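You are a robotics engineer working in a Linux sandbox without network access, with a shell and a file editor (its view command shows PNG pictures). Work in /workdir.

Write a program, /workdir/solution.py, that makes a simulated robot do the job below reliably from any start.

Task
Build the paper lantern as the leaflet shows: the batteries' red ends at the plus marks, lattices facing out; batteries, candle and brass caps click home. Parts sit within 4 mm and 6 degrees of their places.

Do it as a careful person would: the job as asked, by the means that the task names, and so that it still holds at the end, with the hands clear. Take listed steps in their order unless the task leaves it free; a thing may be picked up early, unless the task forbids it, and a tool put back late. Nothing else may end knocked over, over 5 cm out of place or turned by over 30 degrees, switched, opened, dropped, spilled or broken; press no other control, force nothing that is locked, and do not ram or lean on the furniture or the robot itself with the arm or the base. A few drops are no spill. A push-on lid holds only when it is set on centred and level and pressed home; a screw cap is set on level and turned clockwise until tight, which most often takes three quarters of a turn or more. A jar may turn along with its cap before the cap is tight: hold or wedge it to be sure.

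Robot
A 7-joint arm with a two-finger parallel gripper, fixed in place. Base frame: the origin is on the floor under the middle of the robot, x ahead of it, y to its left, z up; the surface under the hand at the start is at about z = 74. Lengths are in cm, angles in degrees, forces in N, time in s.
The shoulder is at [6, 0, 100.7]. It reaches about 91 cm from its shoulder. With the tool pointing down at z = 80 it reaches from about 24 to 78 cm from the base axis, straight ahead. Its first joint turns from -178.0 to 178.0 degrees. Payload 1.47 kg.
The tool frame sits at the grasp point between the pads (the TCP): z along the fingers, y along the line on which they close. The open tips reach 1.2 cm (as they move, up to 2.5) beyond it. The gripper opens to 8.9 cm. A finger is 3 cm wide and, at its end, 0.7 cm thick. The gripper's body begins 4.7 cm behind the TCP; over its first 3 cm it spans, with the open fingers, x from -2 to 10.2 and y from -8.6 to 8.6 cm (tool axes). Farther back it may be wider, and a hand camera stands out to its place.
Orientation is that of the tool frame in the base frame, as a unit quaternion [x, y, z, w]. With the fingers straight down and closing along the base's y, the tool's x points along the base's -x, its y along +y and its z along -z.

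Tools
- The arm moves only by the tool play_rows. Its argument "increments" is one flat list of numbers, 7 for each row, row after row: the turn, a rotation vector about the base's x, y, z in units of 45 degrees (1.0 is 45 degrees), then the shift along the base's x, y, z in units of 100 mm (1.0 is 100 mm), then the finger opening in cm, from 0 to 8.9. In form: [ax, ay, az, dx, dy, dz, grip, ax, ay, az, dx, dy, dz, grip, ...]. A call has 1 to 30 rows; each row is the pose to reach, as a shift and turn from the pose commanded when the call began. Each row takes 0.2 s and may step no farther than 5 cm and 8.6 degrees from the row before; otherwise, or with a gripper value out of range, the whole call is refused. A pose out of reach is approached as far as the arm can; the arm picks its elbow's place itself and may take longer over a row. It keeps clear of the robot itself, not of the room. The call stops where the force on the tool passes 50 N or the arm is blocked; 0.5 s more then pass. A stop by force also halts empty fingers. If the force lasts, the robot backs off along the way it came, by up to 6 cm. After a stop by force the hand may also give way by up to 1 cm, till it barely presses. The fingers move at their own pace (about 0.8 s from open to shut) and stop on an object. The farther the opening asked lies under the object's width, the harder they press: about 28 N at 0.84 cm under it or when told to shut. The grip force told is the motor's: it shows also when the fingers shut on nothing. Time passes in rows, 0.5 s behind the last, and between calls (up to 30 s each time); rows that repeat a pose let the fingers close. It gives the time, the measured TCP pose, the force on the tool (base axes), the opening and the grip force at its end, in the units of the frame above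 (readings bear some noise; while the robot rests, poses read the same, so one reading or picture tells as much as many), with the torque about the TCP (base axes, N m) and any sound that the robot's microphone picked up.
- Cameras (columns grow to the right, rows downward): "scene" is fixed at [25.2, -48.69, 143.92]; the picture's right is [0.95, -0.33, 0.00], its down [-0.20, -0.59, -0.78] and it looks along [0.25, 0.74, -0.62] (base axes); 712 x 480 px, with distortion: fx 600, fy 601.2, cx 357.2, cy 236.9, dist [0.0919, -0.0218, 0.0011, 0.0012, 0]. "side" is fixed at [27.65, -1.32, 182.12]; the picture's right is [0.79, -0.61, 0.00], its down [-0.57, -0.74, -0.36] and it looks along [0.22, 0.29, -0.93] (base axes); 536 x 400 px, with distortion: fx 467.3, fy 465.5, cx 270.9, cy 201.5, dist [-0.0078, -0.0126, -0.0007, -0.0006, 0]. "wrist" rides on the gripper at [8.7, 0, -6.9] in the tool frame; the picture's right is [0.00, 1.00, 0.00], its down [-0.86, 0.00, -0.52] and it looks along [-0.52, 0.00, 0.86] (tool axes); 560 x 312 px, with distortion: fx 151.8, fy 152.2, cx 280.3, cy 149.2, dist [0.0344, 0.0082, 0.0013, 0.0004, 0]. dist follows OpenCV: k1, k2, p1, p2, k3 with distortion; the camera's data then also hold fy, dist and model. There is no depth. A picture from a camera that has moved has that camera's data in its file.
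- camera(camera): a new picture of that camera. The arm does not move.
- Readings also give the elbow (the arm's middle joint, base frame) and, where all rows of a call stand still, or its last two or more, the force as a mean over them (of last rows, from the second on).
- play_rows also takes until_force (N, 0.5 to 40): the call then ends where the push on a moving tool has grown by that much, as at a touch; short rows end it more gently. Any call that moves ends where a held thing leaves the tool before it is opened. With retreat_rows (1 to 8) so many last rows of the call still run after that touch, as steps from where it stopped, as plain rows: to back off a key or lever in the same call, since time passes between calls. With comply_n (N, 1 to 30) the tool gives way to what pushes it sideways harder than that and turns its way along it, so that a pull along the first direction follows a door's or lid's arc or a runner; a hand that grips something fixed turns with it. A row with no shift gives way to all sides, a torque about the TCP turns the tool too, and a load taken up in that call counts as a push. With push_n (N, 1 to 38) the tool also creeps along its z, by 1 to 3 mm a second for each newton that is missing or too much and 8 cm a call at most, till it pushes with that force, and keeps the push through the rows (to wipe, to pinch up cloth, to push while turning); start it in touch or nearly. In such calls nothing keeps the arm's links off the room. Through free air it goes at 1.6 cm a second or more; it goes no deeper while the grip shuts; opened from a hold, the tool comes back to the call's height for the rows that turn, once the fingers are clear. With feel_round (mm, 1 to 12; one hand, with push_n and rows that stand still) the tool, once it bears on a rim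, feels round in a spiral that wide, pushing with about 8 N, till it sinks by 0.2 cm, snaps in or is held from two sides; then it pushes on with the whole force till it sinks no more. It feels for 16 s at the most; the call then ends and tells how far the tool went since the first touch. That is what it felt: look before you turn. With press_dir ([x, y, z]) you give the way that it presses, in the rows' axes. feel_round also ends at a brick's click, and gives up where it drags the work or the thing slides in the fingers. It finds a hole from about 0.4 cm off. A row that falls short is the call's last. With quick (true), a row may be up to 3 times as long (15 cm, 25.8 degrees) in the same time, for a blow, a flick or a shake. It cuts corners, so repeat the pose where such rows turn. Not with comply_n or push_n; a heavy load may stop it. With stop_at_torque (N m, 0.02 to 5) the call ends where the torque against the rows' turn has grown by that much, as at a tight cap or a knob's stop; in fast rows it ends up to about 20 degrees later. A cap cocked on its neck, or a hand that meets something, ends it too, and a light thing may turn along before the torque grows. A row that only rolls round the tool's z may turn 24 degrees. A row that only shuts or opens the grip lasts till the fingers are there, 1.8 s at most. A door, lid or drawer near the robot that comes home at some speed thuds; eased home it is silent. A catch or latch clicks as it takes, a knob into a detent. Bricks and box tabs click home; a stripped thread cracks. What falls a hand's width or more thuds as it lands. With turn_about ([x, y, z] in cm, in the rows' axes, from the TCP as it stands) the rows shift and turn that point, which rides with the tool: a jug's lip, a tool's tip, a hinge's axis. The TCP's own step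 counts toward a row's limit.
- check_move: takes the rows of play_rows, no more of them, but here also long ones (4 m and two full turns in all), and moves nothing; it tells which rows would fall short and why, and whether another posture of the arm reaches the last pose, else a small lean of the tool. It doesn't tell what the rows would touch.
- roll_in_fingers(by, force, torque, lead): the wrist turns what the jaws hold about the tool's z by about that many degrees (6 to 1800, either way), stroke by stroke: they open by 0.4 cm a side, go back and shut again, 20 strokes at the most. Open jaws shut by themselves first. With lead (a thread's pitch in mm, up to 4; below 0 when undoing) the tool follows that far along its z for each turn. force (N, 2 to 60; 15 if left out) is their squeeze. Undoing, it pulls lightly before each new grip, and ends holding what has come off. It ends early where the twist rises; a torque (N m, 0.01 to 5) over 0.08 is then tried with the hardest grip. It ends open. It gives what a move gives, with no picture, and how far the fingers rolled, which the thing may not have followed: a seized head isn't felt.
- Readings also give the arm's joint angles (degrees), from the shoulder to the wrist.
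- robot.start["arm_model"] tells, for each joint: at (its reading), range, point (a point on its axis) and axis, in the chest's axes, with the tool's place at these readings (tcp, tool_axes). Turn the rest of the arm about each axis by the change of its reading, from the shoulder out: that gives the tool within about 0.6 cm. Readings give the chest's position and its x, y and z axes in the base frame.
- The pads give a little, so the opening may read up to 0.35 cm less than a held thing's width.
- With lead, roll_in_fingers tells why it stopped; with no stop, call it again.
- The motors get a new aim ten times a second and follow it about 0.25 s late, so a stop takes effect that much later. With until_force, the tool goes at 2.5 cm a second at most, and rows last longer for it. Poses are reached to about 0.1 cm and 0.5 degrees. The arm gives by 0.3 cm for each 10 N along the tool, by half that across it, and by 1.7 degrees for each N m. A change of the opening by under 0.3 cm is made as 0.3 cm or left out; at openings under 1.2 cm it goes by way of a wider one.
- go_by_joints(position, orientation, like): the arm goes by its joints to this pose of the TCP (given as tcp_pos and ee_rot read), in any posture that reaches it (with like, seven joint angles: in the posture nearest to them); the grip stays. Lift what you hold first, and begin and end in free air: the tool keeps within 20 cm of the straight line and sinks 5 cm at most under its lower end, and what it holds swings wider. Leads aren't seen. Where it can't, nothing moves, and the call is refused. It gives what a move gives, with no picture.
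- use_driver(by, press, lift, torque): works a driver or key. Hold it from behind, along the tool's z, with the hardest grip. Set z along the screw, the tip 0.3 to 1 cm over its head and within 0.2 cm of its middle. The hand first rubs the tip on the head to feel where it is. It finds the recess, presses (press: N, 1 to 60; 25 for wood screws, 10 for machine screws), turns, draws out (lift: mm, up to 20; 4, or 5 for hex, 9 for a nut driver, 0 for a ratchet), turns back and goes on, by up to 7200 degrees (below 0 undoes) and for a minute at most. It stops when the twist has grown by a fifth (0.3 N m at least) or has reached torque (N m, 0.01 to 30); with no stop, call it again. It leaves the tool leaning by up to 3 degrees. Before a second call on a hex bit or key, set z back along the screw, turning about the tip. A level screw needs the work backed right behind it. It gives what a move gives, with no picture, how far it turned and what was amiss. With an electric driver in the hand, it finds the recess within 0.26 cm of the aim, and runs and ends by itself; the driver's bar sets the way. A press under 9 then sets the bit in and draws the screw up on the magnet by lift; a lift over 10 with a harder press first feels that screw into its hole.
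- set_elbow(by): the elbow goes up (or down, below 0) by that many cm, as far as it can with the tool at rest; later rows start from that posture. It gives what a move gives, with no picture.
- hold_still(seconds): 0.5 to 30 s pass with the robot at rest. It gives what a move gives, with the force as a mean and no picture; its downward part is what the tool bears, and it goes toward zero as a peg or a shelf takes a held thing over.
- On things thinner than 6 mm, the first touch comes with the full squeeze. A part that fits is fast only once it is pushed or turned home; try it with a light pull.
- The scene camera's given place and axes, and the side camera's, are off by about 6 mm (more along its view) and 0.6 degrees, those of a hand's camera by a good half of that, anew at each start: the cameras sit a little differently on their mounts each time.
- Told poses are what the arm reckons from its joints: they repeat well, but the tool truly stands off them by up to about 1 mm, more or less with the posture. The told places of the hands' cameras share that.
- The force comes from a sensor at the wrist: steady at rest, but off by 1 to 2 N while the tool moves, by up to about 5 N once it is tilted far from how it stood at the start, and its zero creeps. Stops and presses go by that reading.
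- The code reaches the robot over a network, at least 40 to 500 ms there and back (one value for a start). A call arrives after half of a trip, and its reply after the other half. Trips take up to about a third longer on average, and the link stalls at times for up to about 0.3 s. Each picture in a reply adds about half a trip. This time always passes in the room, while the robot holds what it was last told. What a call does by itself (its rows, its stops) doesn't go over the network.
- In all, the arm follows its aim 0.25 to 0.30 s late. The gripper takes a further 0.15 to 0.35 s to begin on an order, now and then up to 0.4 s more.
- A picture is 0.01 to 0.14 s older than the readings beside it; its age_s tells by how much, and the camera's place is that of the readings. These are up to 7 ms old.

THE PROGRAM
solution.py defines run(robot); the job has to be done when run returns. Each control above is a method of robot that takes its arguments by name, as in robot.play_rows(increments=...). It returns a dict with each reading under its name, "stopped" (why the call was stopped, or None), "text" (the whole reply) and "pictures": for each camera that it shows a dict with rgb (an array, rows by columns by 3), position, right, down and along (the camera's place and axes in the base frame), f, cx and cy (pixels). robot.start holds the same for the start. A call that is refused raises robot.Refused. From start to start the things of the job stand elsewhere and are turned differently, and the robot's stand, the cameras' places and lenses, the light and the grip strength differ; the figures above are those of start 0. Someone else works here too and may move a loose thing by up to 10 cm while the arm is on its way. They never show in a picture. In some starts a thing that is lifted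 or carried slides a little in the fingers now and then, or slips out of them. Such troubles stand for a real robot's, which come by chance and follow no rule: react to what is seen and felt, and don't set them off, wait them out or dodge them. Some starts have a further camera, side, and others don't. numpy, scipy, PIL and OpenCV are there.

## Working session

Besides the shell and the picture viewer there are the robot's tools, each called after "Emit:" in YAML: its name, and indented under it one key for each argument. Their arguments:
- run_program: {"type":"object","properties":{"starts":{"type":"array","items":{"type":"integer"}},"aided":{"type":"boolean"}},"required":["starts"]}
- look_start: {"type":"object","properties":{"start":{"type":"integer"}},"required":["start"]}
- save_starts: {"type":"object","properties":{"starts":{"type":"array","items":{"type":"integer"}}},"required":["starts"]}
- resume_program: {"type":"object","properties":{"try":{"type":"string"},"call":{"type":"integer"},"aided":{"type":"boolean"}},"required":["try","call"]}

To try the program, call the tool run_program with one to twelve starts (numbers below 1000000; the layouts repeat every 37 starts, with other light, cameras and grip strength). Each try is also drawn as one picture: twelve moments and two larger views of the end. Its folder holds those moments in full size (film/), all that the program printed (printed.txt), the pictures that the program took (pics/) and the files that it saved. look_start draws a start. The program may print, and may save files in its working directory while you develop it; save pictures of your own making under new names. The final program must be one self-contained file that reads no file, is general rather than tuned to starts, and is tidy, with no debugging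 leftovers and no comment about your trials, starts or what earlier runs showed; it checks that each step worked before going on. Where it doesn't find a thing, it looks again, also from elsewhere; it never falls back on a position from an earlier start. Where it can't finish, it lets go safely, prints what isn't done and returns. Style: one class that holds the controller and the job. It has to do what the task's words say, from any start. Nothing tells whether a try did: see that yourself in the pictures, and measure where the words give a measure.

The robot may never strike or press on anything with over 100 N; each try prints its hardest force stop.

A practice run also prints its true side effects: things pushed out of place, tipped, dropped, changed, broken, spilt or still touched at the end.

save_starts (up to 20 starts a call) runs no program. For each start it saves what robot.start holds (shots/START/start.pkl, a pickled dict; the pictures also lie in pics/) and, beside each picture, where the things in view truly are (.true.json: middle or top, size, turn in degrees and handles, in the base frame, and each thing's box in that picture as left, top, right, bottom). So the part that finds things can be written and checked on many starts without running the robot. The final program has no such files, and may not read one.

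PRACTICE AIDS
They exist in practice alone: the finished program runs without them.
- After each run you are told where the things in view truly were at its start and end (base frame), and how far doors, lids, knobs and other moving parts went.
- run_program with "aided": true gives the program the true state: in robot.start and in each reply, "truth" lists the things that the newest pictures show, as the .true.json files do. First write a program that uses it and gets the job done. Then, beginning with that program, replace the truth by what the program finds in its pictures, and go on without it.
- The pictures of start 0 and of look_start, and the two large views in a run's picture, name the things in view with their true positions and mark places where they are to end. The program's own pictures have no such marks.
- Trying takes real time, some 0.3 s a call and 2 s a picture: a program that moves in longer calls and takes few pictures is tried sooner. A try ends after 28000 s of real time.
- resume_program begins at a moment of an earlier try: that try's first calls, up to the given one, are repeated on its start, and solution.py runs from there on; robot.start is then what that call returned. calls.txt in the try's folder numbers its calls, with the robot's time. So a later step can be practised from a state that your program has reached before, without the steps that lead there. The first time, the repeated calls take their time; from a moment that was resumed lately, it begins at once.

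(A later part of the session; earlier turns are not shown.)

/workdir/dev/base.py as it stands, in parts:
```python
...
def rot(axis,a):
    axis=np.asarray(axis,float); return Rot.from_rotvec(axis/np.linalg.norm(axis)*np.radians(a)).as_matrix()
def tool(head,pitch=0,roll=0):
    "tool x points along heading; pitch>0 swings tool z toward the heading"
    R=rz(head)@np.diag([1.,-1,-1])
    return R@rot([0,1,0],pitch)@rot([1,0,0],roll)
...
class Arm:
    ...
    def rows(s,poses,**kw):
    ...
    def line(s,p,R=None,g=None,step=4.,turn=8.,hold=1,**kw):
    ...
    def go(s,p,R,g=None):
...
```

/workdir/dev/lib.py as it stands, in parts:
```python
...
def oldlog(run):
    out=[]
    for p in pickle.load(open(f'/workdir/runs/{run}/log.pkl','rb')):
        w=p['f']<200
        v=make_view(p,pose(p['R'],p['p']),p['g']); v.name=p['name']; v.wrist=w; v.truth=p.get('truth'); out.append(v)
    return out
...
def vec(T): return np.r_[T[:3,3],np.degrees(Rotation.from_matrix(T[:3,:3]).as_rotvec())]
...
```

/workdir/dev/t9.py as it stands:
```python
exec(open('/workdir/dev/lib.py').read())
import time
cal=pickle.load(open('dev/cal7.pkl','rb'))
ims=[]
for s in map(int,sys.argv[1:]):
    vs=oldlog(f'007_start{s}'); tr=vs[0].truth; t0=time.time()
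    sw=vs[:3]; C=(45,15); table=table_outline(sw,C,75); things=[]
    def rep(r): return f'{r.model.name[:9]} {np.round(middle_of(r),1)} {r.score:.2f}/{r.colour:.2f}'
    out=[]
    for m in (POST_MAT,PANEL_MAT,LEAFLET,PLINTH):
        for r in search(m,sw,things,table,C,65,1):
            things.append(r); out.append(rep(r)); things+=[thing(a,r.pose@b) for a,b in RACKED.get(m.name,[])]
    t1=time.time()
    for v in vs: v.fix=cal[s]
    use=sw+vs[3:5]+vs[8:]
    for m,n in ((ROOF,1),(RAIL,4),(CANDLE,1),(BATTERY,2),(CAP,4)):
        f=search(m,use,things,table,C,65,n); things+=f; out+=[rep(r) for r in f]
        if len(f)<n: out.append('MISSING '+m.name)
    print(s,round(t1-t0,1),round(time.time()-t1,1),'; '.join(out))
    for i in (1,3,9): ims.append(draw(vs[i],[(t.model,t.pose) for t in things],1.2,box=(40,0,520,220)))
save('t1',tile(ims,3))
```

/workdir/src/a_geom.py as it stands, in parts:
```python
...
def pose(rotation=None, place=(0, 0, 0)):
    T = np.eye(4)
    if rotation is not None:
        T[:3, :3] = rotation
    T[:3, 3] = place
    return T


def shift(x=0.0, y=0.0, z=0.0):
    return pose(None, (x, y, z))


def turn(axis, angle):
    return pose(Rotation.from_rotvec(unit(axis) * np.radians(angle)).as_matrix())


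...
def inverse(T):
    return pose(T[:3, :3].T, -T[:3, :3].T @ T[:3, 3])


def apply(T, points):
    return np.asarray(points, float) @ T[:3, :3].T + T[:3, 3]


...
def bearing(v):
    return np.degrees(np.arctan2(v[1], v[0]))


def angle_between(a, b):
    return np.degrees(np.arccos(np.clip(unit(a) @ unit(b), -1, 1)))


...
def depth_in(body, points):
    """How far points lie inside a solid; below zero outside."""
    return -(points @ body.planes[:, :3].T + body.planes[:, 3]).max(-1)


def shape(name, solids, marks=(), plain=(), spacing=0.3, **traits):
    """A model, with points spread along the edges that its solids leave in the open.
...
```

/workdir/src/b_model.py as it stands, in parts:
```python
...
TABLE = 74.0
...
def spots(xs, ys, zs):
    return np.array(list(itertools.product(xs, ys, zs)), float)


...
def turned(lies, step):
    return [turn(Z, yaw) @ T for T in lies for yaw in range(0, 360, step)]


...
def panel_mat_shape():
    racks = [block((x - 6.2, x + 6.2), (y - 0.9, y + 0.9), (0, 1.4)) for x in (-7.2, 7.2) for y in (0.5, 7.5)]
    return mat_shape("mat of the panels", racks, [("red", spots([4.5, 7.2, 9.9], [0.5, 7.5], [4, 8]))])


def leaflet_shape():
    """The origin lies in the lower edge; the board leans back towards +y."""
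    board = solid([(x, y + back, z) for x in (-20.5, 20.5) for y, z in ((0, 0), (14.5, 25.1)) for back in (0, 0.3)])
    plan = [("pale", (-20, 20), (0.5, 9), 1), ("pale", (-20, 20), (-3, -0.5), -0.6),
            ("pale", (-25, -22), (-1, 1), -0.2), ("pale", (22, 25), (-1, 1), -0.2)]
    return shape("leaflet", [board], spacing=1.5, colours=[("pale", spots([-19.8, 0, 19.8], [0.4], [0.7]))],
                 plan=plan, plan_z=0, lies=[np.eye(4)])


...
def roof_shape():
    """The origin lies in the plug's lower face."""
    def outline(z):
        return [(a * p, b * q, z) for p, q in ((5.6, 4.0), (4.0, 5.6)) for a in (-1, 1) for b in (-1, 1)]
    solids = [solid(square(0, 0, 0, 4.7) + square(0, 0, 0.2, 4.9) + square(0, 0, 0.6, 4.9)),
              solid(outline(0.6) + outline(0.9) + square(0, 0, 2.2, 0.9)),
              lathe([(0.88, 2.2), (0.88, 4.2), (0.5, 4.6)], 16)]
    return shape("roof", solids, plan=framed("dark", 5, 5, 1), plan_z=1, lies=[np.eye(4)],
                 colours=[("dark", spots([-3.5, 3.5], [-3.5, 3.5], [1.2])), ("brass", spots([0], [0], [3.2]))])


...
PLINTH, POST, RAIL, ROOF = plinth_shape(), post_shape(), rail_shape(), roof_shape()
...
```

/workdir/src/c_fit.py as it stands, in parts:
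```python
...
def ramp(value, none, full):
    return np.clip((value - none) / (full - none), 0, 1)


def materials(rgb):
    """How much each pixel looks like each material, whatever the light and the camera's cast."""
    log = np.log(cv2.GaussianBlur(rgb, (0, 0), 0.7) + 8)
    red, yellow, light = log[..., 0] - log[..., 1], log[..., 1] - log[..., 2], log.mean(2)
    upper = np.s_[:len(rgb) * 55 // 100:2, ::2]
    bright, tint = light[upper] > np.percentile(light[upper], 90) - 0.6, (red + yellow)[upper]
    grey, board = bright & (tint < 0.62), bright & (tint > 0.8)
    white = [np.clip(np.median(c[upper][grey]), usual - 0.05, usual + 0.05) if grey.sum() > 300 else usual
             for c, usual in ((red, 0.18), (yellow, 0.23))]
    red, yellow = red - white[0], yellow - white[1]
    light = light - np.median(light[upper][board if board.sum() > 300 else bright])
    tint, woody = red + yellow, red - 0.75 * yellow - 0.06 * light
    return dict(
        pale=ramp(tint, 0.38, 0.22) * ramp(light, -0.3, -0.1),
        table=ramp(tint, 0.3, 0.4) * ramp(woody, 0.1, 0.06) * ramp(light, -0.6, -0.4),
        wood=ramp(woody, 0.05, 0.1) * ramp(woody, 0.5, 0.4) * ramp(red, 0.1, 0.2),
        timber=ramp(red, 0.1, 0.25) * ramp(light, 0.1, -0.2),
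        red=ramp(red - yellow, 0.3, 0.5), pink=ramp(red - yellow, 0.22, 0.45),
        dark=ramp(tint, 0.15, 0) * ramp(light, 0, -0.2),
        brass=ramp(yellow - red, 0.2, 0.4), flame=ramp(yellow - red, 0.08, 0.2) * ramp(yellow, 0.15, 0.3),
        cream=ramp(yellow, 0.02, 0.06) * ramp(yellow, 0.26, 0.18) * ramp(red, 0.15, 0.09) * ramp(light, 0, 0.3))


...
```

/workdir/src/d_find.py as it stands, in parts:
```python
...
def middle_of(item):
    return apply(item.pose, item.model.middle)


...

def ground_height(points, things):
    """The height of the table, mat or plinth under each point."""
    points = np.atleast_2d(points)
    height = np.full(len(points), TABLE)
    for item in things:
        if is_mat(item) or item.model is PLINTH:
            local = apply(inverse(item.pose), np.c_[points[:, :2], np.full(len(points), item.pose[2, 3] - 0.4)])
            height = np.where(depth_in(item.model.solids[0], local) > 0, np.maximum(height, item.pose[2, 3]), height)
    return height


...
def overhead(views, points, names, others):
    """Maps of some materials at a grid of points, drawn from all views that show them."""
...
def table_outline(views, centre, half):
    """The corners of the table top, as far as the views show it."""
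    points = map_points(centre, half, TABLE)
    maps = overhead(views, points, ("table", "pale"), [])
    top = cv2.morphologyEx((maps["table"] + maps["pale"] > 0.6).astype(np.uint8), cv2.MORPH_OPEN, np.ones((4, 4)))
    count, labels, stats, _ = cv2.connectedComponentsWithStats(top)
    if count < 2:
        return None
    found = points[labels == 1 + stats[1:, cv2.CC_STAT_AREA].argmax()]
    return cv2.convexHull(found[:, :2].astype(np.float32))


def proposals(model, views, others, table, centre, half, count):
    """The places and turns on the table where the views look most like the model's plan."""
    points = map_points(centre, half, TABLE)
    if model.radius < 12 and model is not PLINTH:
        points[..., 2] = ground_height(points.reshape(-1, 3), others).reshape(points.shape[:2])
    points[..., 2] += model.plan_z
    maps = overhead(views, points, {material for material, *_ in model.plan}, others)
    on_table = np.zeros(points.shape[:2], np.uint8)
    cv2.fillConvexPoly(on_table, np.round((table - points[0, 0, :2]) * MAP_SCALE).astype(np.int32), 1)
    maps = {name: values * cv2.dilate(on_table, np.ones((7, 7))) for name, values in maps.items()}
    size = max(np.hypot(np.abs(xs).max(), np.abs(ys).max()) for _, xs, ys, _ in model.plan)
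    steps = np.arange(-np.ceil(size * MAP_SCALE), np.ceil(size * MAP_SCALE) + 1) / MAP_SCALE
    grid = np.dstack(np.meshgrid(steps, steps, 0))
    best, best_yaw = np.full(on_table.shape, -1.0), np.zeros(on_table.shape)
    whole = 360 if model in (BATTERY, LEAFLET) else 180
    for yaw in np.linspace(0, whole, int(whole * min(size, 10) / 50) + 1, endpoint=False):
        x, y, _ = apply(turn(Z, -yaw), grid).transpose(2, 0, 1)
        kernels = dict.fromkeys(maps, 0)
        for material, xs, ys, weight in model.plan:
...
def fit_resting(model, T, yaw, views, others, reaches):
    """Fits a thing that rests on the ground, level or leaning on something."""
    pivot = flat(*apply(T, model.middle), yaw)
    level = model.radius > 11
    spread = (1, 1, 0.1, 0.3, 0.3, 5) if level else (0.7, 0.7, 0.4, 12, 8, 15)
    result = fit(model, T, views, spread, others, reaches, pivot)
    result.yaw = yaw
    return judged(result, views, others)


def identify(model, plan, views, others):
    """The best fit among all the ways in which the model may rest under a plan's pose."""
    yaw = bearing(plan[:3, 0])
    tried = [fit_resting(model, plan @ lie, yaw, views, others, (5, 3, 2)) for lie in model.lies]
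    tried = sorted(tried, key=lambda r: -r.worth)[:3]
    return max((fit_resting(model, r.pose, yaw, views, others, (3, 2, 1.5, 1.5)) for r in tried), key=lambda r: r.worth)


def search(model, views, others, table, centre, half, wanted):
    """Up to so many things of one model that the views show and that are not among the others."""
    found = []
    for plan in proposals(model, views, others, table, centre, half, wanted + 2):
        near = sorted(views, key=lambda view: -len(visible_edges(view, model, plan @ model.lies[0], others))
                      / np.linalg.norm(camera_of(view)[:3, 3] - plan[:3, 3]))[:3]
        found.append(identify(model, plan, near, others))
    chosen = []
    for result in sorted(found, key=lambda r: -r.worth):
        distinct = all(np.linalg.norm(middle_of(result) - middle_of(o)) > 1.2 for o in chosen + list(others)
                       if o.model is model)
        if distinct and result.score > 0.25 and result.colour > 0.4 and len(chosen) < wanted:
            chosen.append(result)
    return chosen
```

View /workdir/v/t1.png

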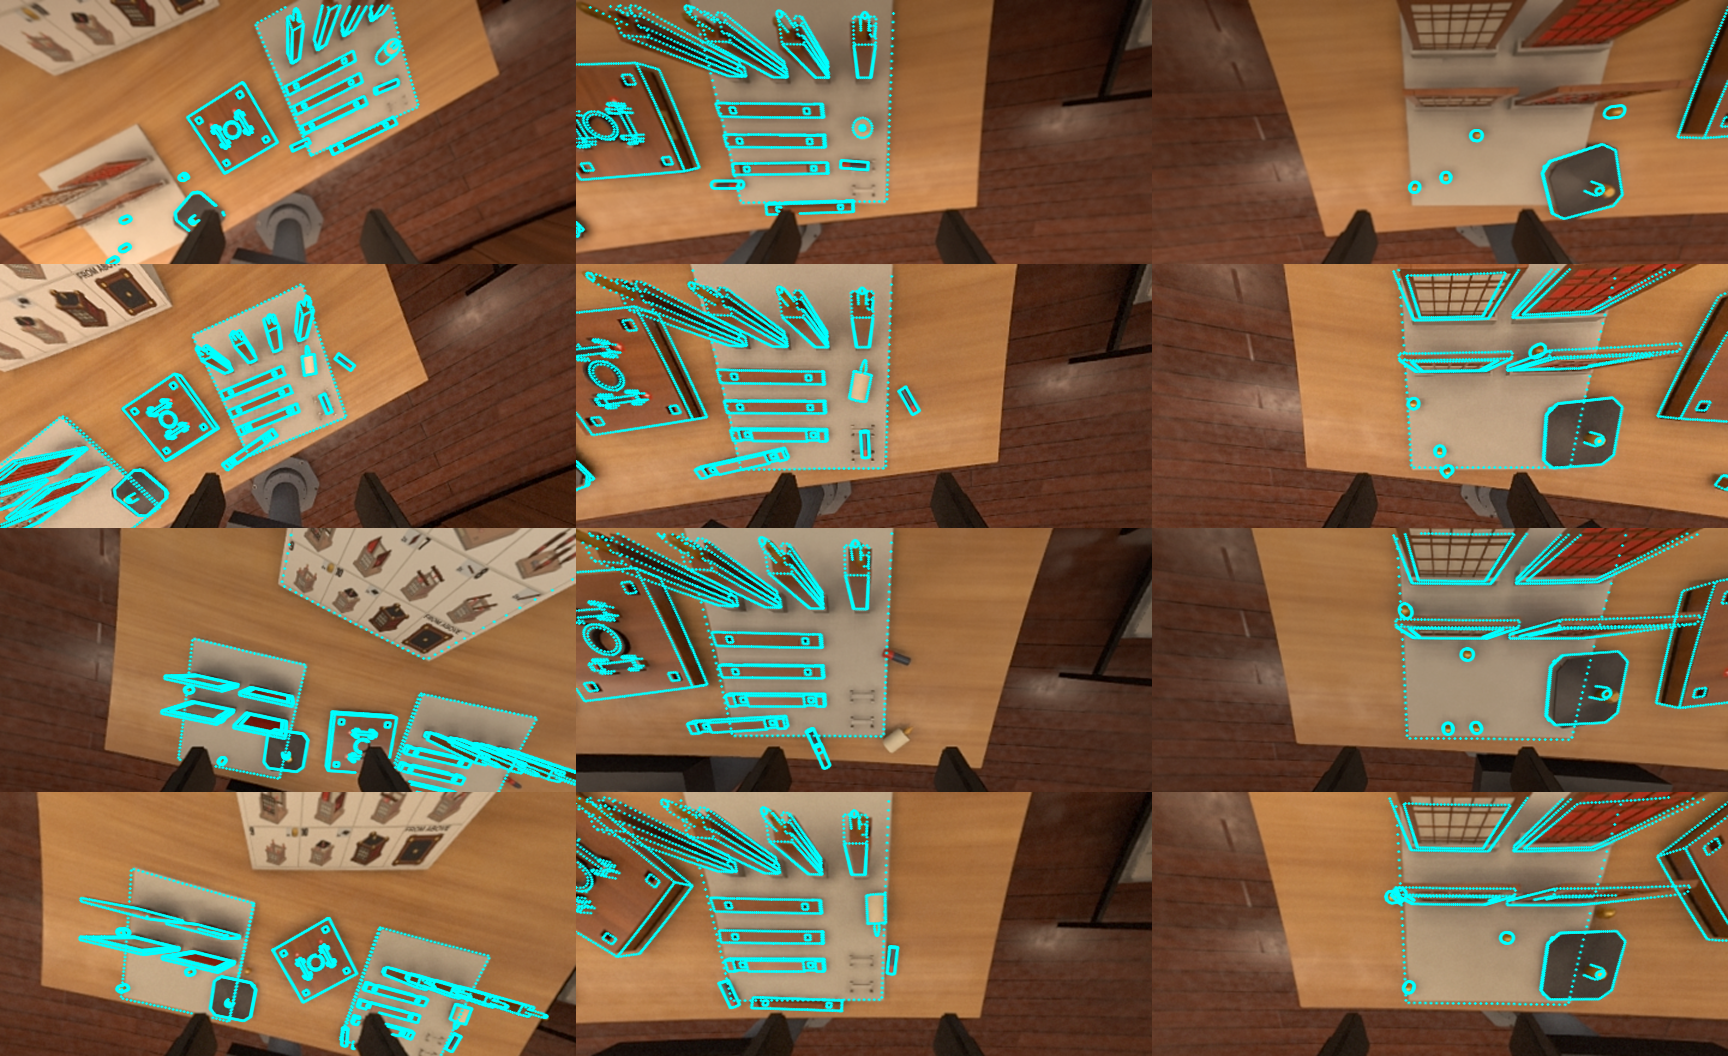

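```bash
cd /workdir; cat > dev/t10.py <<'E'
exec(open('/workdir/dev/lib.py').read())
for s in (3,7,11,15,22):
    vs=oldlog(f'007_start{s}'); sw=vs[:3]; C=(45,15); table=table_outline(sw,C,75)
    for m in (PANEL_MAT,LEAFLET):
        for p in proposals(m,sw,[],table,C,65,3):
            r=identify(m,p,sw,[]); print(s,m.name,vec(p)[[0,1,5]],vec(r.pose),round(r.score,2),round(r.colour,2))
E
python dev/t10.py
```

```text
3 mat of the panels [ 27.33  51.67 131.35] [ 27.15  52.17  74.63  -0.09  -0.17 -48.56] 0.45 0.38
3 mat of the panels [ 73.67   6.   131.35] [ 73.97   5.89  74.71   0.07   0.42 -50.57] 0.45 0.0
3 mat of the panels [ 20.67  47.   126.49] [ 20.69  46.94  74.75   0.05   0.02 125.88] 0.27 0.0
3 leaflet [  19.33   65.   -138.08] [  19.39   64.83   74.12   -0.04   -0.01 -138.52] 0.28 0.28
3 leaflet [ 62.33  58.33 -59.18] [ 62.51  58.62  74.    -0.01  -0.03 -58.09] 0.19 0.45
3 leaflet [  13.33   59.67 -138.08] [  13.71   59.83   74.11    0.08    0.03 -138.61] 0.28 0.38
7 mat of the panels [ 59.33  18.67 126.49] [ 59.79  18.6   74.67   0.5    0.22 127.07] 0.44 0.0
7 mat of the panels [ 15.    63.33 141.08] [ 14.82  63.79  74.6   -0.23  -0.79 -37.74] 0.57 0.68
7 mat of the panels [  9.33  57.67 136.22] [  9.22  57.71  74.76  -0.06   0.03 137.38] 0.31 0.0
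7 leaflet [66.33  5.67 34.52] [66.74  6.08 73.83 -0.11  0.1  36.31] 0.29 0.27
7 leaflet [72.67 10.67 39.45] [72.65 10.4  73.69  0.44 -0.07 36.93] 0.35 0.64
7 leaflet [ 56.33  61.33 -54.25] [ 56.72  61.83  74.09   0.02   0.3  -52.8 ] 0.65 0.91
11 mat of the panels [ 45.67 -24.33  87.57] [ 45.94 -24.15  74.91   0.03   0.1  -90.22] 0.55 0.0
11 mat of the panels [43.67 37.33 92.43] [ 43.33  37.44  74.91   0.3   -0.01 -89.66] 0.49 0.6
11 mat of the panels [ 86.    16.67 102.16] [ 86.33  16.74  74.75  -0.02  -0.06 104.29] 0.22 0.02
11 leaflet [ 43.   -39.33   0.  ] [ 43.16 -39.23  74.04   0.05   0.02   1.13] 0.13 0.14
11 leaflet [ 71.67   8.   -78.9 ] [ 71.66   8.06  74.06  -0.12  -0.13 -79.73] 0.24 0.29
11 leaflet [  40.33   52.33 -177.53] [  40.51   52.42   73.98   -0.1    -0.03 -177.48] 0.1 0.29
15 mat of the panels [ 58.    15.67 131.35] [ 58.11  15.85  74.57  -0.04  -0.05 -49.04] 0.71 0.0
15 mat of the panels [ 14.67  59.33 141.08] [ 14.28  59.6   74.41  -0.01  -0.2  -40.34] 0.85 0.48
15 mat of the panels [58.67 66.   92.43] [58.85 65.92 74.86 -0.15  0.07 89.64] 0.23 0.01
15 leaflet [65.67  3.   39.45] [65.82  3.45 74.11  0.01  0.03 40.79] 0.22 0.12
15 leaflet [ 58.    51.67 -29.59] [ 58.34  51.79  74.25  -0.25  -0.01 -26.15] 0.67 0.66
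15 leaflet [72.    8.   39.45] [71.65  7.73 74.02  0.03  0.07 38.72] 0.21 0.5
22 mat of the panels [ 57.33 -21.33  77.84] [  57.41  -21.45   74.62   -0.09    0.33 -102.13] 0.73 0.0
22 mat of the panels [55.33 37.   92.43] [ 55.44  36.98  74.89  -0.36  -0.09 -89.59] 0.73 0.61
22 mat of the panels [46.67 37.   92.43] [ 46.38  36.91  74.94  -0.15  -0.2  -89.76] 0.62 0.1
22 leaflet [ 53.   -35.67  -9.86] [ 52.62 -35.72  74.03  -0.17   0.03 -10.55] 0.21 0.07
22 leaflet [  84.67   17.33 -103.56] [  85.44   17.83   73.84   -0.12   -0.32 -105.33] 0.78 0.99
22 leaflet [  52.33   52.   -177.53] [  52.63   51.76   73.96   -0.1    -0.32 -177.35] 0.16 0.27
```

```bash
cd /workdir; python - <<'E'
b=open('src/b_model.py').read()
b=b.replace('''    plan = [("pale", (-20, 20), (0.5, 9), 1), ("pale", (-20, 20), (-3, -0.5), -0.6),
            ("pale", (-25, -22), (-1, 1), -0.2), ("pale", (22, 25), (-1, 1), -0.2)]
    return shape("leaflet", [board], spacing=1.5, colours=[("pale", spots([-19.8, 0, 19.8], [0.4], [0.7]))],''','''    plan = [("grey", (-20, 20), (0.3, 6), 1), ("table", (-20, 20), (0.3, 6), -0.5), ("grey", (-20, 20), (-3, -0.5), -0.6),
            ("grey", (-24, -21.5), (-1, 0.5), -0.2), ("grey", (21.5, 24), (-1, 0.5), -0.2)]
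    return shape("leaflet", [board], spacing=1.5, colours=[("grey", spots(range(-18, 19, 6), [0.4], [0.7]))],''')
b=b.replace('[("red", spots([4.5, 7.2, 9.9], [0.5, 7.5], [4, 8]))]','[("pink", spots([4.5, 7.2, 9.9], [0.5, 7.5], [4, 8]))]')
b=b.replace('''plan_z=1, lies=[np.eye(4)],''','''plan_z=1,
                 lies=[np.eye(4)] + turned([shift(z=0.1) @ turn(X, 7)], 90),''')
open('src/b_model.py','w').write(b)
c=open('src/c_fit.py').read()
c=c.replace("pale=ramp(tint, 0.38, 0.22) * ramp(light, -0.3, -0.1),","grey=ramp(tint, 0.38, 0.22) * ramp(light, -1.2, -0.8), pale=ramp(tint, 0.38, 0.22) * ramp(light, -0.4, -0.2),")
open('src/c_fit.py','w').write(c)
d=open('src/d_find.py').read()
d=d.replace('''    if model.radius < 12 and model is not PLINTH:
        points[..., 2] = ground_height(points.reshape(-1, 3), others).reshape(points.shape[:2])
    points[..., 2] += model.plan_z
''','''    ground = ground_height(points.reshape(-1, 3), others).reshape(points.shape[:2])
    points[..., 2] = (TABLE if is_large(model) else ground) + model.plan_z
''')
d=d.replace('''    maps = {name: values * cv2.dilate(on_table, np.ones((7, 7))) for name, values in maps.items()}
''','''    possible = cv2.dilate(on_table, np.ones((7, 7))) * ((ground == TABLE) | (not is_large(model)))
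    maps = {name: values * possible for name, values in maps.items()}
''')
d=d.replace('''def ground_height(''','''def is_large(model):
    return model.radius > 11


def overlap(a, b):
    """Whether two things take up the same room."""
    cores = [(apply(inverse(q.pose) @ p.pose, np.vstack([group for _, group in p.model.colours])), q)
             for p, q in ((a, b), (b, a))]
    return any(depth_in(body, points).max() > -0.1 for points, q in cores for body in q.model.solids)


def ground_height(''')
d=d.replace('''    level = model.radius > 11
    spread = (1, 1, 0.1, 0.3, 0.3, 5) if level else (0.7, 0.7, 0.4, 12, 8, 15)''','''    spread = (2, 2, 0.05, 0.2, 0.2, 5) if is_large(model) else (0.7, 0.7, 0.4, 12, 8, 15)''')
d=d.replace('''    tried = [fit_resting(model, plan @ lie, yaw, views, others, (5, 3, 2)) for lie in model.lies]''','''    reaches = (8, 6, 4, 3, 2) if is_large(model) else (5, 3, 2)
    tried = [fit_resting(model, plan @ lie, yaw, views, others, reaches) for lie in model.lies]''')
d=d.replace('''        distinct = all(np.linalg.norm(middle_of(result) - middle_of(o)) > 1.2 for o in chosen + list(others)
                       if o.model is model)
        if distinct and result.score > 0.25 and result.colour > 0.4 and len(chosen) < wanted:''','''        distinct = not any(overlap(result, other) for other in chosen + list(others) if other.model is model)
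        if distinct and result.score > 0.25 and result.colour > 0.35 and len(chosen) < wanted:''')
d=d.replace('''maps = overhead(views, points, ("table", "pale"), [])''','''maps = overhead(views, points, ("table", "pale"), [])''')
open('src/d_find.py','w').write(d)
t=open('dev/t9.py').read()
t=t.replace("use=sw+vs[3:5]+vs[8:]","use=sw+vs[3:5]+vs[8:]; table=table_outline(use,C,85)").replace("things,table,C,65,n)","things,table,(40,10),75,n)")
t=t.replace("return f'{r.model.name[:9]} {np.round(middle_of(r),1)} {r.score:.2f}/{r.colour:.2f}'","""
        m=middle_of(r); k={'rail':'rail','roof':'roof','battery':'batt','plinth':'plinth'}.get(r.model.name); e=''
        if k:
            t=min([t for t in tr if k in t['name']],key=lambda t:np.linalg.norm(m-t['centre'])); d=np.linalg.norm((m-t['centre'])[:2])
            tilt=angle_between(r.pose[:3,2],Z); yaw=bearing(r.pose[:3,2 if k=='batt' else 0])
            if k=='batt': tilt=abs(90-tilt)
            per={'rail':180,'roof':90}.get(k,360); dy=(yaw-t['yaw']+per/2)%per-per/2
            if d>.6 or abs(tilt-t['tilt'])>12 or abs(dy)>6: e=f' BAD d{d:.1f} tilt{tilt:.0f}/{t["tilt"]} yaw{dy:.0f}'
        return f'{r.model.name[:4]} {r.score:.2f}/{r.colour:.2f}'.replace('0.','.')+e""")
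t=t.replace("        for r in search(m,sw,things,table,C,65,1):","        f=search(m,sw,things,table,C,65,1)\n        if not f: out.append('MISSING '+m.name)\n        for r in f:")
open('dev/t9.py','w').write(t)
E
python dev/t9.py 3 7 8 11 15 17 19 22 26 29 31 33
```

```text
3 2.8 4.0 mat  .47/1.00; mat  .44/.42; leaf .43/.96; plin .35/.93; roof .66/.94; rail .71/1.00; rail .69/1.00; rail .66/1.00 BAD d0.2 tilt164/27 yaw1; rail .56/1.00 BAD d0.1 tilt172/0 yaw1; cand .45/.75; batt .60/.99; batt .45/.81 BAD d0.7 tilt1/16 yaw-4; cap .83/.94; cap .74/.94; cap .68/.95; cap .56/.92
7 3.0 4.0 mat  .41/.99; mat  .47/.75; leaf .60/.95; plin .53/.92; roof .78/1.00; rail .80/1.00; rail .75/.98; rail .72/.98; rail .68/.99; cand .66/.87; batt .86/.88; batt .76/.94; cap .88/.98; cap .78/.98; cap .72/.92; cap .71/.91
8 2.8 4.0 mat  .61/.96; mat  .49/.81; leaf .53/1.00; plin .53/.85; roof .71/1.00; rail .80/1.00; rail .78/1.00; rail .75/1.00; rail .72/1.00; cand .76/.95; batt .73/.98; batt .81/.60; cap .90/.96; cap .84/.97; cap .76/.94; cap .77/.93
11 3.0 4.2 mat  .54/.91; mat  .48/.60; leaf .38/.88; plin .48/.95; roof .77/.98; rail .78/1.00; rail .76/1.00; rail .74/1.00 BAD d0.2 tilt154/27 yaw-0; rail .70/1.00; cand .71/.86; batt .86/.98; batt .69/1.00; cap .86/.99; cap .81/.98; cap .74/.99; cap .53/.91
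15 3.1 4.1 mat  .68/.93; mat  .69/.57; leaf .71/1.00; plin .67/.99; roof .76/1.00; rail .83/1.00; rail .79/1.00; rail .78/1.00; rail .76/1.00; cand .77/.95; batt .86/.99 BAD d0.2 tilt0/139 yaw-1; batt .85/.86 BAD d0.2 tilt2/14 yaw1; cap .81/.98; cap .79/.99; cap .82/.92; cap .77/.94
17 3.1 4.0 mat  .70/.96; mat  .58/.63; leaf .67/1.00; plin .52/.96; roof .75/.99; rail .75/1.00; rail .74/1.00; rail .73/1.00; rail .63/1.00; cand .64/.93; batt .79/.99; batt .58/.99; cap .88/.97; cap .84/.99; cap .80/.97; cap .70/.85
19 2.9 3.8 mat  .61/1.00; mat  .61/.59; leaf .73/.99; plin .55/.95; roof .85/1.00; rail .86/1.00; rail .85/1.00; rail .76/1.00; rail .70/.98; cand .83/.92; batt .87/1.00; batt .83/1.00; cap .89/.92; cap .83/.97; cap .70/.98; cap .67/.96
22 3.0 4.0 mat  .70/.99; mat  .73/.66; leaf .75/1.00; plin .68/.98; roof .84/1.00; rail .86/1.00; rail .80/1.00; rail .80/1.00; rail .77/1.00; cand .81/.94; batt .88/1.00 BAD d0.2 tilt3/112 yaw0; batt .77/.98 BAD d0.3 tilt1/13 yaw-1; cap .93/.97; cap .88/.99; cap .81/.98; cap .69/.91
26 3.1 4.0 mat  .47/1.00; mat  .56/.98; leaf .38/.82; plin .56/.93; roof .82/1.00; rail .86/1.00; rail .80/.99; rail .78/1.00; rail .70/1.00; cand .69/.98; batt .83/1.00; batt .77/1.00; cap .93/.94; cap .86/.95; cap .79/.96; cap .70/.91
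29 2.9 3.8 mat  .72/.90; mat  .73/.68; leaf .52/1.00; plin .66/.99; roof .85/1.00; rail .81/1.00; rail .78/1.00; rail .73/1.00; rail .62/1.00 BAD d0.1 tilt170/5 yaw-1; cand .78/.90; batt .85/.93; batt .75/.91; cap .90/.95; cap .87/.98; cap .87/.97; cap .69/.98
31 2.8 4.1 mat  .75/.79; mat  .70/.84; leaf .71/1.00; plin .67/.84; roof .78/1.00; rail .79/1.00; rail .79/1.00; rail .73/1.00; rail .72/1.00; cand .69/.99; batt .86/.99 BAD d0.3 tilt5/170 yaw-2; batt .82/1.00; cap .88/.97; cap .85/.97; cap .84/.98; cap .71/.79
33 3.0 4.0 mat  .43/1.00; mat  .56/.56; leaf .37/.99; plin .49/.96 BAD d0.9 tilt0/0 yaw-1; roof .79/1.00; rail .77/1.00; rail .76/1.00; rail .71/.98; rail .69/.99; cand .67/.97; batt .81/.99 BAD d0.1 tilt2/132 yaw-1; batt .75/.98; cap .83/.99; cap .71/.97; cap .68/.99; cap .59/.93
```

```bash
cd /workdir; cat runs/007_start33/printed.txt | head -14; cat > dev/e5.py <<'E'
def run(robot):
    a=Arm(robot); np.set_printoptions(precision=2,suppress=True); rng=np.random.default_rng(1)
    a.line([a.p[0],a.p[1],110],g=2,hold=0)
    def err(p,R): return np.r_[a.p-p,np.degrees(Rot.from_matrix(a.R@R.T).as_rotvec())]
    for P,R in (([48,12,100],tool(60)),([60,-5,98],tool(-80,10))):
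        P=np.array(P,float); a.go(P,R); print('arrive',err(P,R),a.last['ee_rot'],a.last['tcp_pos'])
        for mode in ('plain','hook','dither'):
            for trial in range(2):
                p=P+rng.uniform(-.15,.15,3); r=Rot.from_rotvec(np.radians(rng.uniform(-.4,.4,3))).as_matrix()@R; out=[]
                for it in range(3):
                    e=err(p,r); cp=a.cp-e[:3]; cR=Rot.from_rotvec(-np.radians(e[3:])).as_matrix()@a.cR
                    if mode!='plain' and it==0: cp,cR=p,r
                    off=lambda k:(cp+k*np.array([.3,.3,.6]),rot([1,1,1],1.5*k)@cR,2)
                    a.rows({'plain':[off(0)],'hook':[off(1),off(1),off(.5),off(0)],'dither':[off(1),off(-.7),off(.5),off(-.35),off(.25),off(-.15),off(0)]}[mode])
                    e=err(p,r); out.append(f'{np.linalg.norm(e[:2]):.2f}/{e[2]:.2f}/{np.linalg.norm(e[3:]):.2f}')
                a.line(a.cp-[0,0,1],hold=0); e1=err(p-[0,0,1],r); a.line(a.cp-[0,0,4],hold=0,step=1); e2=err(p-[0,0,5],r)
                print(mode,*out,e1,e2); a.line(P,R,hold=0)
E
cat dev/base.py dev/e5.py > solution.py
```

```text
SHORT 2.68 [15.75735931 68.81764069 96.        ] time: 34.7
tcp_pos: [13.54, 67.31, 95.91]
ee_rot: [0.967, -0.235, 0.093, 0.016]
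ft_force: [0.2, 0.1, 0.6]
ft_torque: [-0.02, 0.05, 0.0]
grip_width: 8.88
finger_force: 0.0
joint angles: [83.7, 60.8, 15.9, 25.6, -23.9, 98.8, 116.7]
elbow: [7.61, 28.01, 110.59]
out of reach, approached as far as the arm can: row 10 (row 10: the arm is stretched; short by 0.5 cm and 3.0 degrees)
joints allow a turn about the tool's z of: [60.0, -290.0]
chest position: [-0.0, -0.0, 100.7]
chest axes: [[1.0, 0.0, 0.0], [0.0, 1.0, 0.0], [0.0, 0.0, 1.0]]
off 2.6828646562725402 17.778925654514598 time: 34.7
```

Emit:
run_program:
  starts: [3]

```text
start 3: the program ran to its end; ended at 106 s after 76 calls; force stops 0; side effects: none; picture: runs/008_start3/film.png
truly, at the start (base frame, cm): lantern plinth middle [53.0, 27.7, 76.0], turned 44.0 degrees; grooved post middle [72.6, 16.9, 83.0], turned -51.0 degrees; grooved post middle [76.6, 11.9, 83.0], turned -51.0 degrees; grooved post middle [80.7, 6.8, 83.0], turned -51.0 degrees; grooved post middle [84.8, 1.7, 83.0], turned -51.0 degrees; cream lattice panel middle [22.6, 57.8, 80.7], turned -49.0 degrees; red lattice panel middle [32.0, 46.9, 80.7], turned -49.0 degrees; cream lattice panel middle [27.9, 62.4, 80.7], turned -49.0 degrees; red lattice panel middle [37.3, 51.4, 80.7], turned -49.0 degrees; top rail middle [60.0, -4.7, 75.1], turned 130.0 degrees; top rail middle [63.2, 4.0, 75.4], turned -51.0 degrees; top rail middle [67.2, 7.1, 75.4], turned -51.0 degrees; top rail middle [71.1, 10.2, 75.4], turned -51.0 degrees; lantern roof middle [27.7, 32.3, 77.0], turned -26.0 degrees; lantern battery middle [72.3, -6.2, 75.9], turned 123.0 degrees; lantern battery middle [54.6, 9.8, 75.3], turned -47.0 degrees
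truly, at the end (base frame, cm): lantern plinth middle [53.0, 27.7, 76.0], turned 44.0 degrees; grooved post middle [72.6, 16.9, 83.0], turned -51.0 degrees; grooved post middle [76.6, 11.9, 83.0], turned -51.0 degrees; grooved post middle [80.7, 6.8, 83.0], turned -51.0 degrees; grooved post middle [84.8, 1.7, 83.0], turned -51.0 degrees; cream lattice panel middle [22.6, 57.8, 80.7], turned -49.0 degrees; red lattice panel middle [32.0, 46.9, 80.7], turned -49.0 degrees; cream lattice panel middle [27.9, 62.4, 80.7], turned -49.0 degrees; red lattice panel middle [37.3, 51.4, 80.7], turned -49.0 degrees; top rail middle [60.0, -4.7, 75.1], turned 130.0 degrees; top rail middle [63.2, 4.0, 75.4], turned -51.0 degrees; top rail middle [67.2, 7.1, 75.4], turned -51.0 degrees; top rail middle [71.1, 10.2, 75.4], turned -51.0 degrees; lantern roof middle [27.7, 32.3, 77.0], turned -26.0 degrees; lantern battery middle [72.3, -6.2, 75.9], turned 123.0 degrees; lantern battery middle [54.6, 9.8, 75.3], turned -47.0 degrees
arrive [-0.03 -0.02  0.04  0.1   0.06  0.  ] [0.866, 0.5, 0.0, -0.001] [47.97, 11.98, 100.04]
plain 0.04/-0.03/0.29 0.03/-0.02/0.15 0.03/-0.02/0.15 [-0.05 -0.05  0.08  0.21  0.08  0.06] [-0.09 -0.02  0.02  0.15  0.18  0.06]
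plain 0.09/-0.12/0.04 0.02/0.05/0.04 0.02/0.05/0.04 [ 0.01  0.04  0.03  0.01 -0.02 -0.03] [-0.07 -0.01  0.02 -0.05  0.08 -0.03]
hook 0.06/-0.00/0.32 0.11/-0.01/0.52 0.07/0.02/0.13 [ 0.06 -0.04  0.06 -0.05 -0.02 -0.02] [ 0.09 -0.08 -0.05 -0.05 -0.02 -0.02]
hook 0.07/0.00/0.27 0.11/-0.01/0.20 0.05/0.01/0.33 [-0.   -0.03  0.02  0.06  0.21 -0.28] [-0.07 -0.01  0.03  0.06  0.21 -0.28]
dither 0.02/0.01/0.23 0.03/-0.04/0.15 0.04/0.04/0.21 [ 0.03  0.03  0.07 -0.   -0.1  -0.12] [-0.07  0.03  0.05 -0.   -0.1   0.04]
dither 0.06/-0.04/0.17 0.06/0.05/0.08 0.05/-0.02/0.11 [-0.03 -0.04  0.01 -0.12 -0.03 -0.08] [-0.   -0.09 -0.03 -0.02  0.02 -0.08]
arrive [-0.01  0.01  0.02 -0.1   0.03 -0.23] [0.762, -0.642, 0.067, 0.057] [59.99, -4.99, 98.02]
plain 0.04/0.03/0.35 0.10/-0.10/0.17 0.09/0.07/0.17 [ 0.01 -0.04  0.02 -0.17  0.01  0.04] [-0.05 -0.12  0.09 -0.17  0.01  0.04]
plain 0.04/-0.07/0.37 0.10/0.05/0.37 0.01/0.04/0.31 [ 0.02 -0.02  0.04 -0.08 -0.29 -0.32] [-0.01 -0.07 -0.05 -0.08 -0.29 -0.32]
hook 0.06/0.03/0.30 0.06/0.02/0.30 0.03/-0.01/0.40 [-0.    0.01 -0.02 -0.22 -0.08 -0.03] [ 0.02 -0.07 -0.07 -0.31  0.    0.12]
hook 0.05/0.00/0.20 0.08/0.01/0.19 0.06/0.04/0.33 [-0.02 -0.06 -0.01  0.39  0.15  0.09] [-0.02 -0.1  -0.01  0.39  0.15  0.09]
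dither 0.05/-0.03/0.15 0.04/-0.00/0.30 0.05/0.06/0.32 [-0.03 -0.01  0.01  0.12 -0.12 -0.06] [ 0.03  0.02  0.01  0.14 -0.28 -0.05]
dither 0.03/-0.01/0.24 0.01/-0.05/0.22 0.02/0.05/0.25 [-0.   -0.02  0.07 -0.16  0.36  0.03] [-0.02 -0.02  0.07 -0.16  0.36  0.03]
```

```bash
cd /workdir; cat > dev/e6.py <<'E'
def run(robot):
    a=Arm(robot); np.set_printoptions(precision=2,suppress=True,linewidth=200); f=open('out.txt','w')
    a.line([a.p[0],a.p[1],110],g=2,hold=0)
    def err(p,R): return np.r_[a.p-p,np.degrees(Rot.from_matrix(a.R@R.T).as_rotvec())]
    P=np.array([50,0,98.]); R=tool(40); a.go(P,R)
    def rec(tag): print(tag,err(P,R),a.last['joint angles'],file=f)
    rec('start')
    for ax,steps in ((0,[.03]*8+[-.03]*8),(1,[.03]*8+[-.03]*8),(5,[.15]*6+[-.15]*6),(3,[.15]*6+[-.15]*6)):
        t=0
        for s in steps:
            v=np.zeros(6); v[ax]=s; t+=s
            a.rows([(a.cp+v[:3],Rot.from_rotvec(np.radians(v[3:])).as_matrix()@a.cR,2)]); rec(f'{ax} {t:.2f}')
    for k in range(4):
        a.rows([(P+[0,0,2],R,2),(P,R,2)]); rec('updown')
    for k in range(3):
        a.rows([(P+[2,2,0],R,2),(P,R,2)]); rec('side')
    a.rows([(P,R,2)]*10); rec('hold')
    for k in range(1,9):
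        a.rows([(P-[0,0,k*.5],R,2)]); rec(f'down {k*.5}')
    f.close()
E
cat dev/base.py dev/e6.py > solution.py
```

```text
(no output)
```

Emit:
run_program:
  starts: [3]

```text
start 3: the program ran to its end; ended at 75 s after 76 calls; force stops 0; side effects: none; picture: runs/009_start3/film.png
truly, at the start (base frame, cm): lantern plinth middle [53.0, 27.7, 76.0], turned 44.0 degrees; grooved post middle [72.6, 16.9, 83.0], turned -51.0 degrees; grooved post middle [76.6, 11.9, 83.0], turned -51.0 degrees; grooved post middle [80.7, 6.8, 83.0], turned -51.0 degrees; grooved post middle [84.8, 1.7, 83.0], turned -51.0 degrees; cream lattice panel middle [22.6, 57.8, 80.7], turned -49.0 degrees; red lattice panel middle [32.0, 46.9, 80.7], turned -49.0 degrees; cream lattice panel middle [27.9, 62.4, 80.7], turned -49.0 degrees; red lattice panel middle [37.3, 51.4, 80.7], turned -49.0 degrees; top rail middle [60.0, -4.7, 75.1], turned 130.0 degrees; top rail middle [63.2, 4.0, 75.4], turned -51.0 degrees; top rail middle [67.2, 7.1, 75.4], turned -51.0 degrees; top rail middle [71.1, 10.2, 75.4], turned -51.0 degrees; lantern roof middle [27.7, 32.3, 77.0], turned -26.0 degrees; lantern battery middle [72.3, -6.2, 75.9], turned 123.0 degrees; lantern battery middle [54.6, 9.8, 75.3], turned -47.0 degrees
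truly, at the end (base frame, cm): lantern plinth middle [53.0, 27.7, 76.0], turned 44.0 degrees; grooved post middle [72.6, 16.9, 83.0], turned -51.0 degrees; grooved post middle [76.6, 11.9, 83.0], turned -51.0 degrees; grooved post middle [80.7, 6.8, 83.0], turned -51.0 degrees; grooved post middle [84.8, 1.7, 83.0], turned -51.0 degrees; cream lattice panel middle [22.6, 57.8, 80.7], turned -49.0 degrees; red lattice panel middle [32.0, 46.9, 80.7], turned -49.0 degrees; cream lattice panel middle [27.9, 62.4, 80.7], turned -49.0 degrees; red lattice panel middle [37.3, 51.4, 80.7], turned -49.0 degrees; top rail middle [60.0, -4.7, 75.1], turned 130.0 degrees; top rail middle [63.2, 4.0, 75.4], turned -51.0 degrees; top rail middle [67.2, 7.1, 75.4], turned -51.0 degrees; top rail middle [71.1, 10.2, 75.4], turned -51.0 degrees; lantern roof middle [27.7, 32.3, 77.0], turned -26.0 degrees; lantern battery middle [72.3, -6.2, 75.9], turned 123.0 degrees; lantern battery middle [54.6, 9.8, 75.3], turned -47.0 degrees
```

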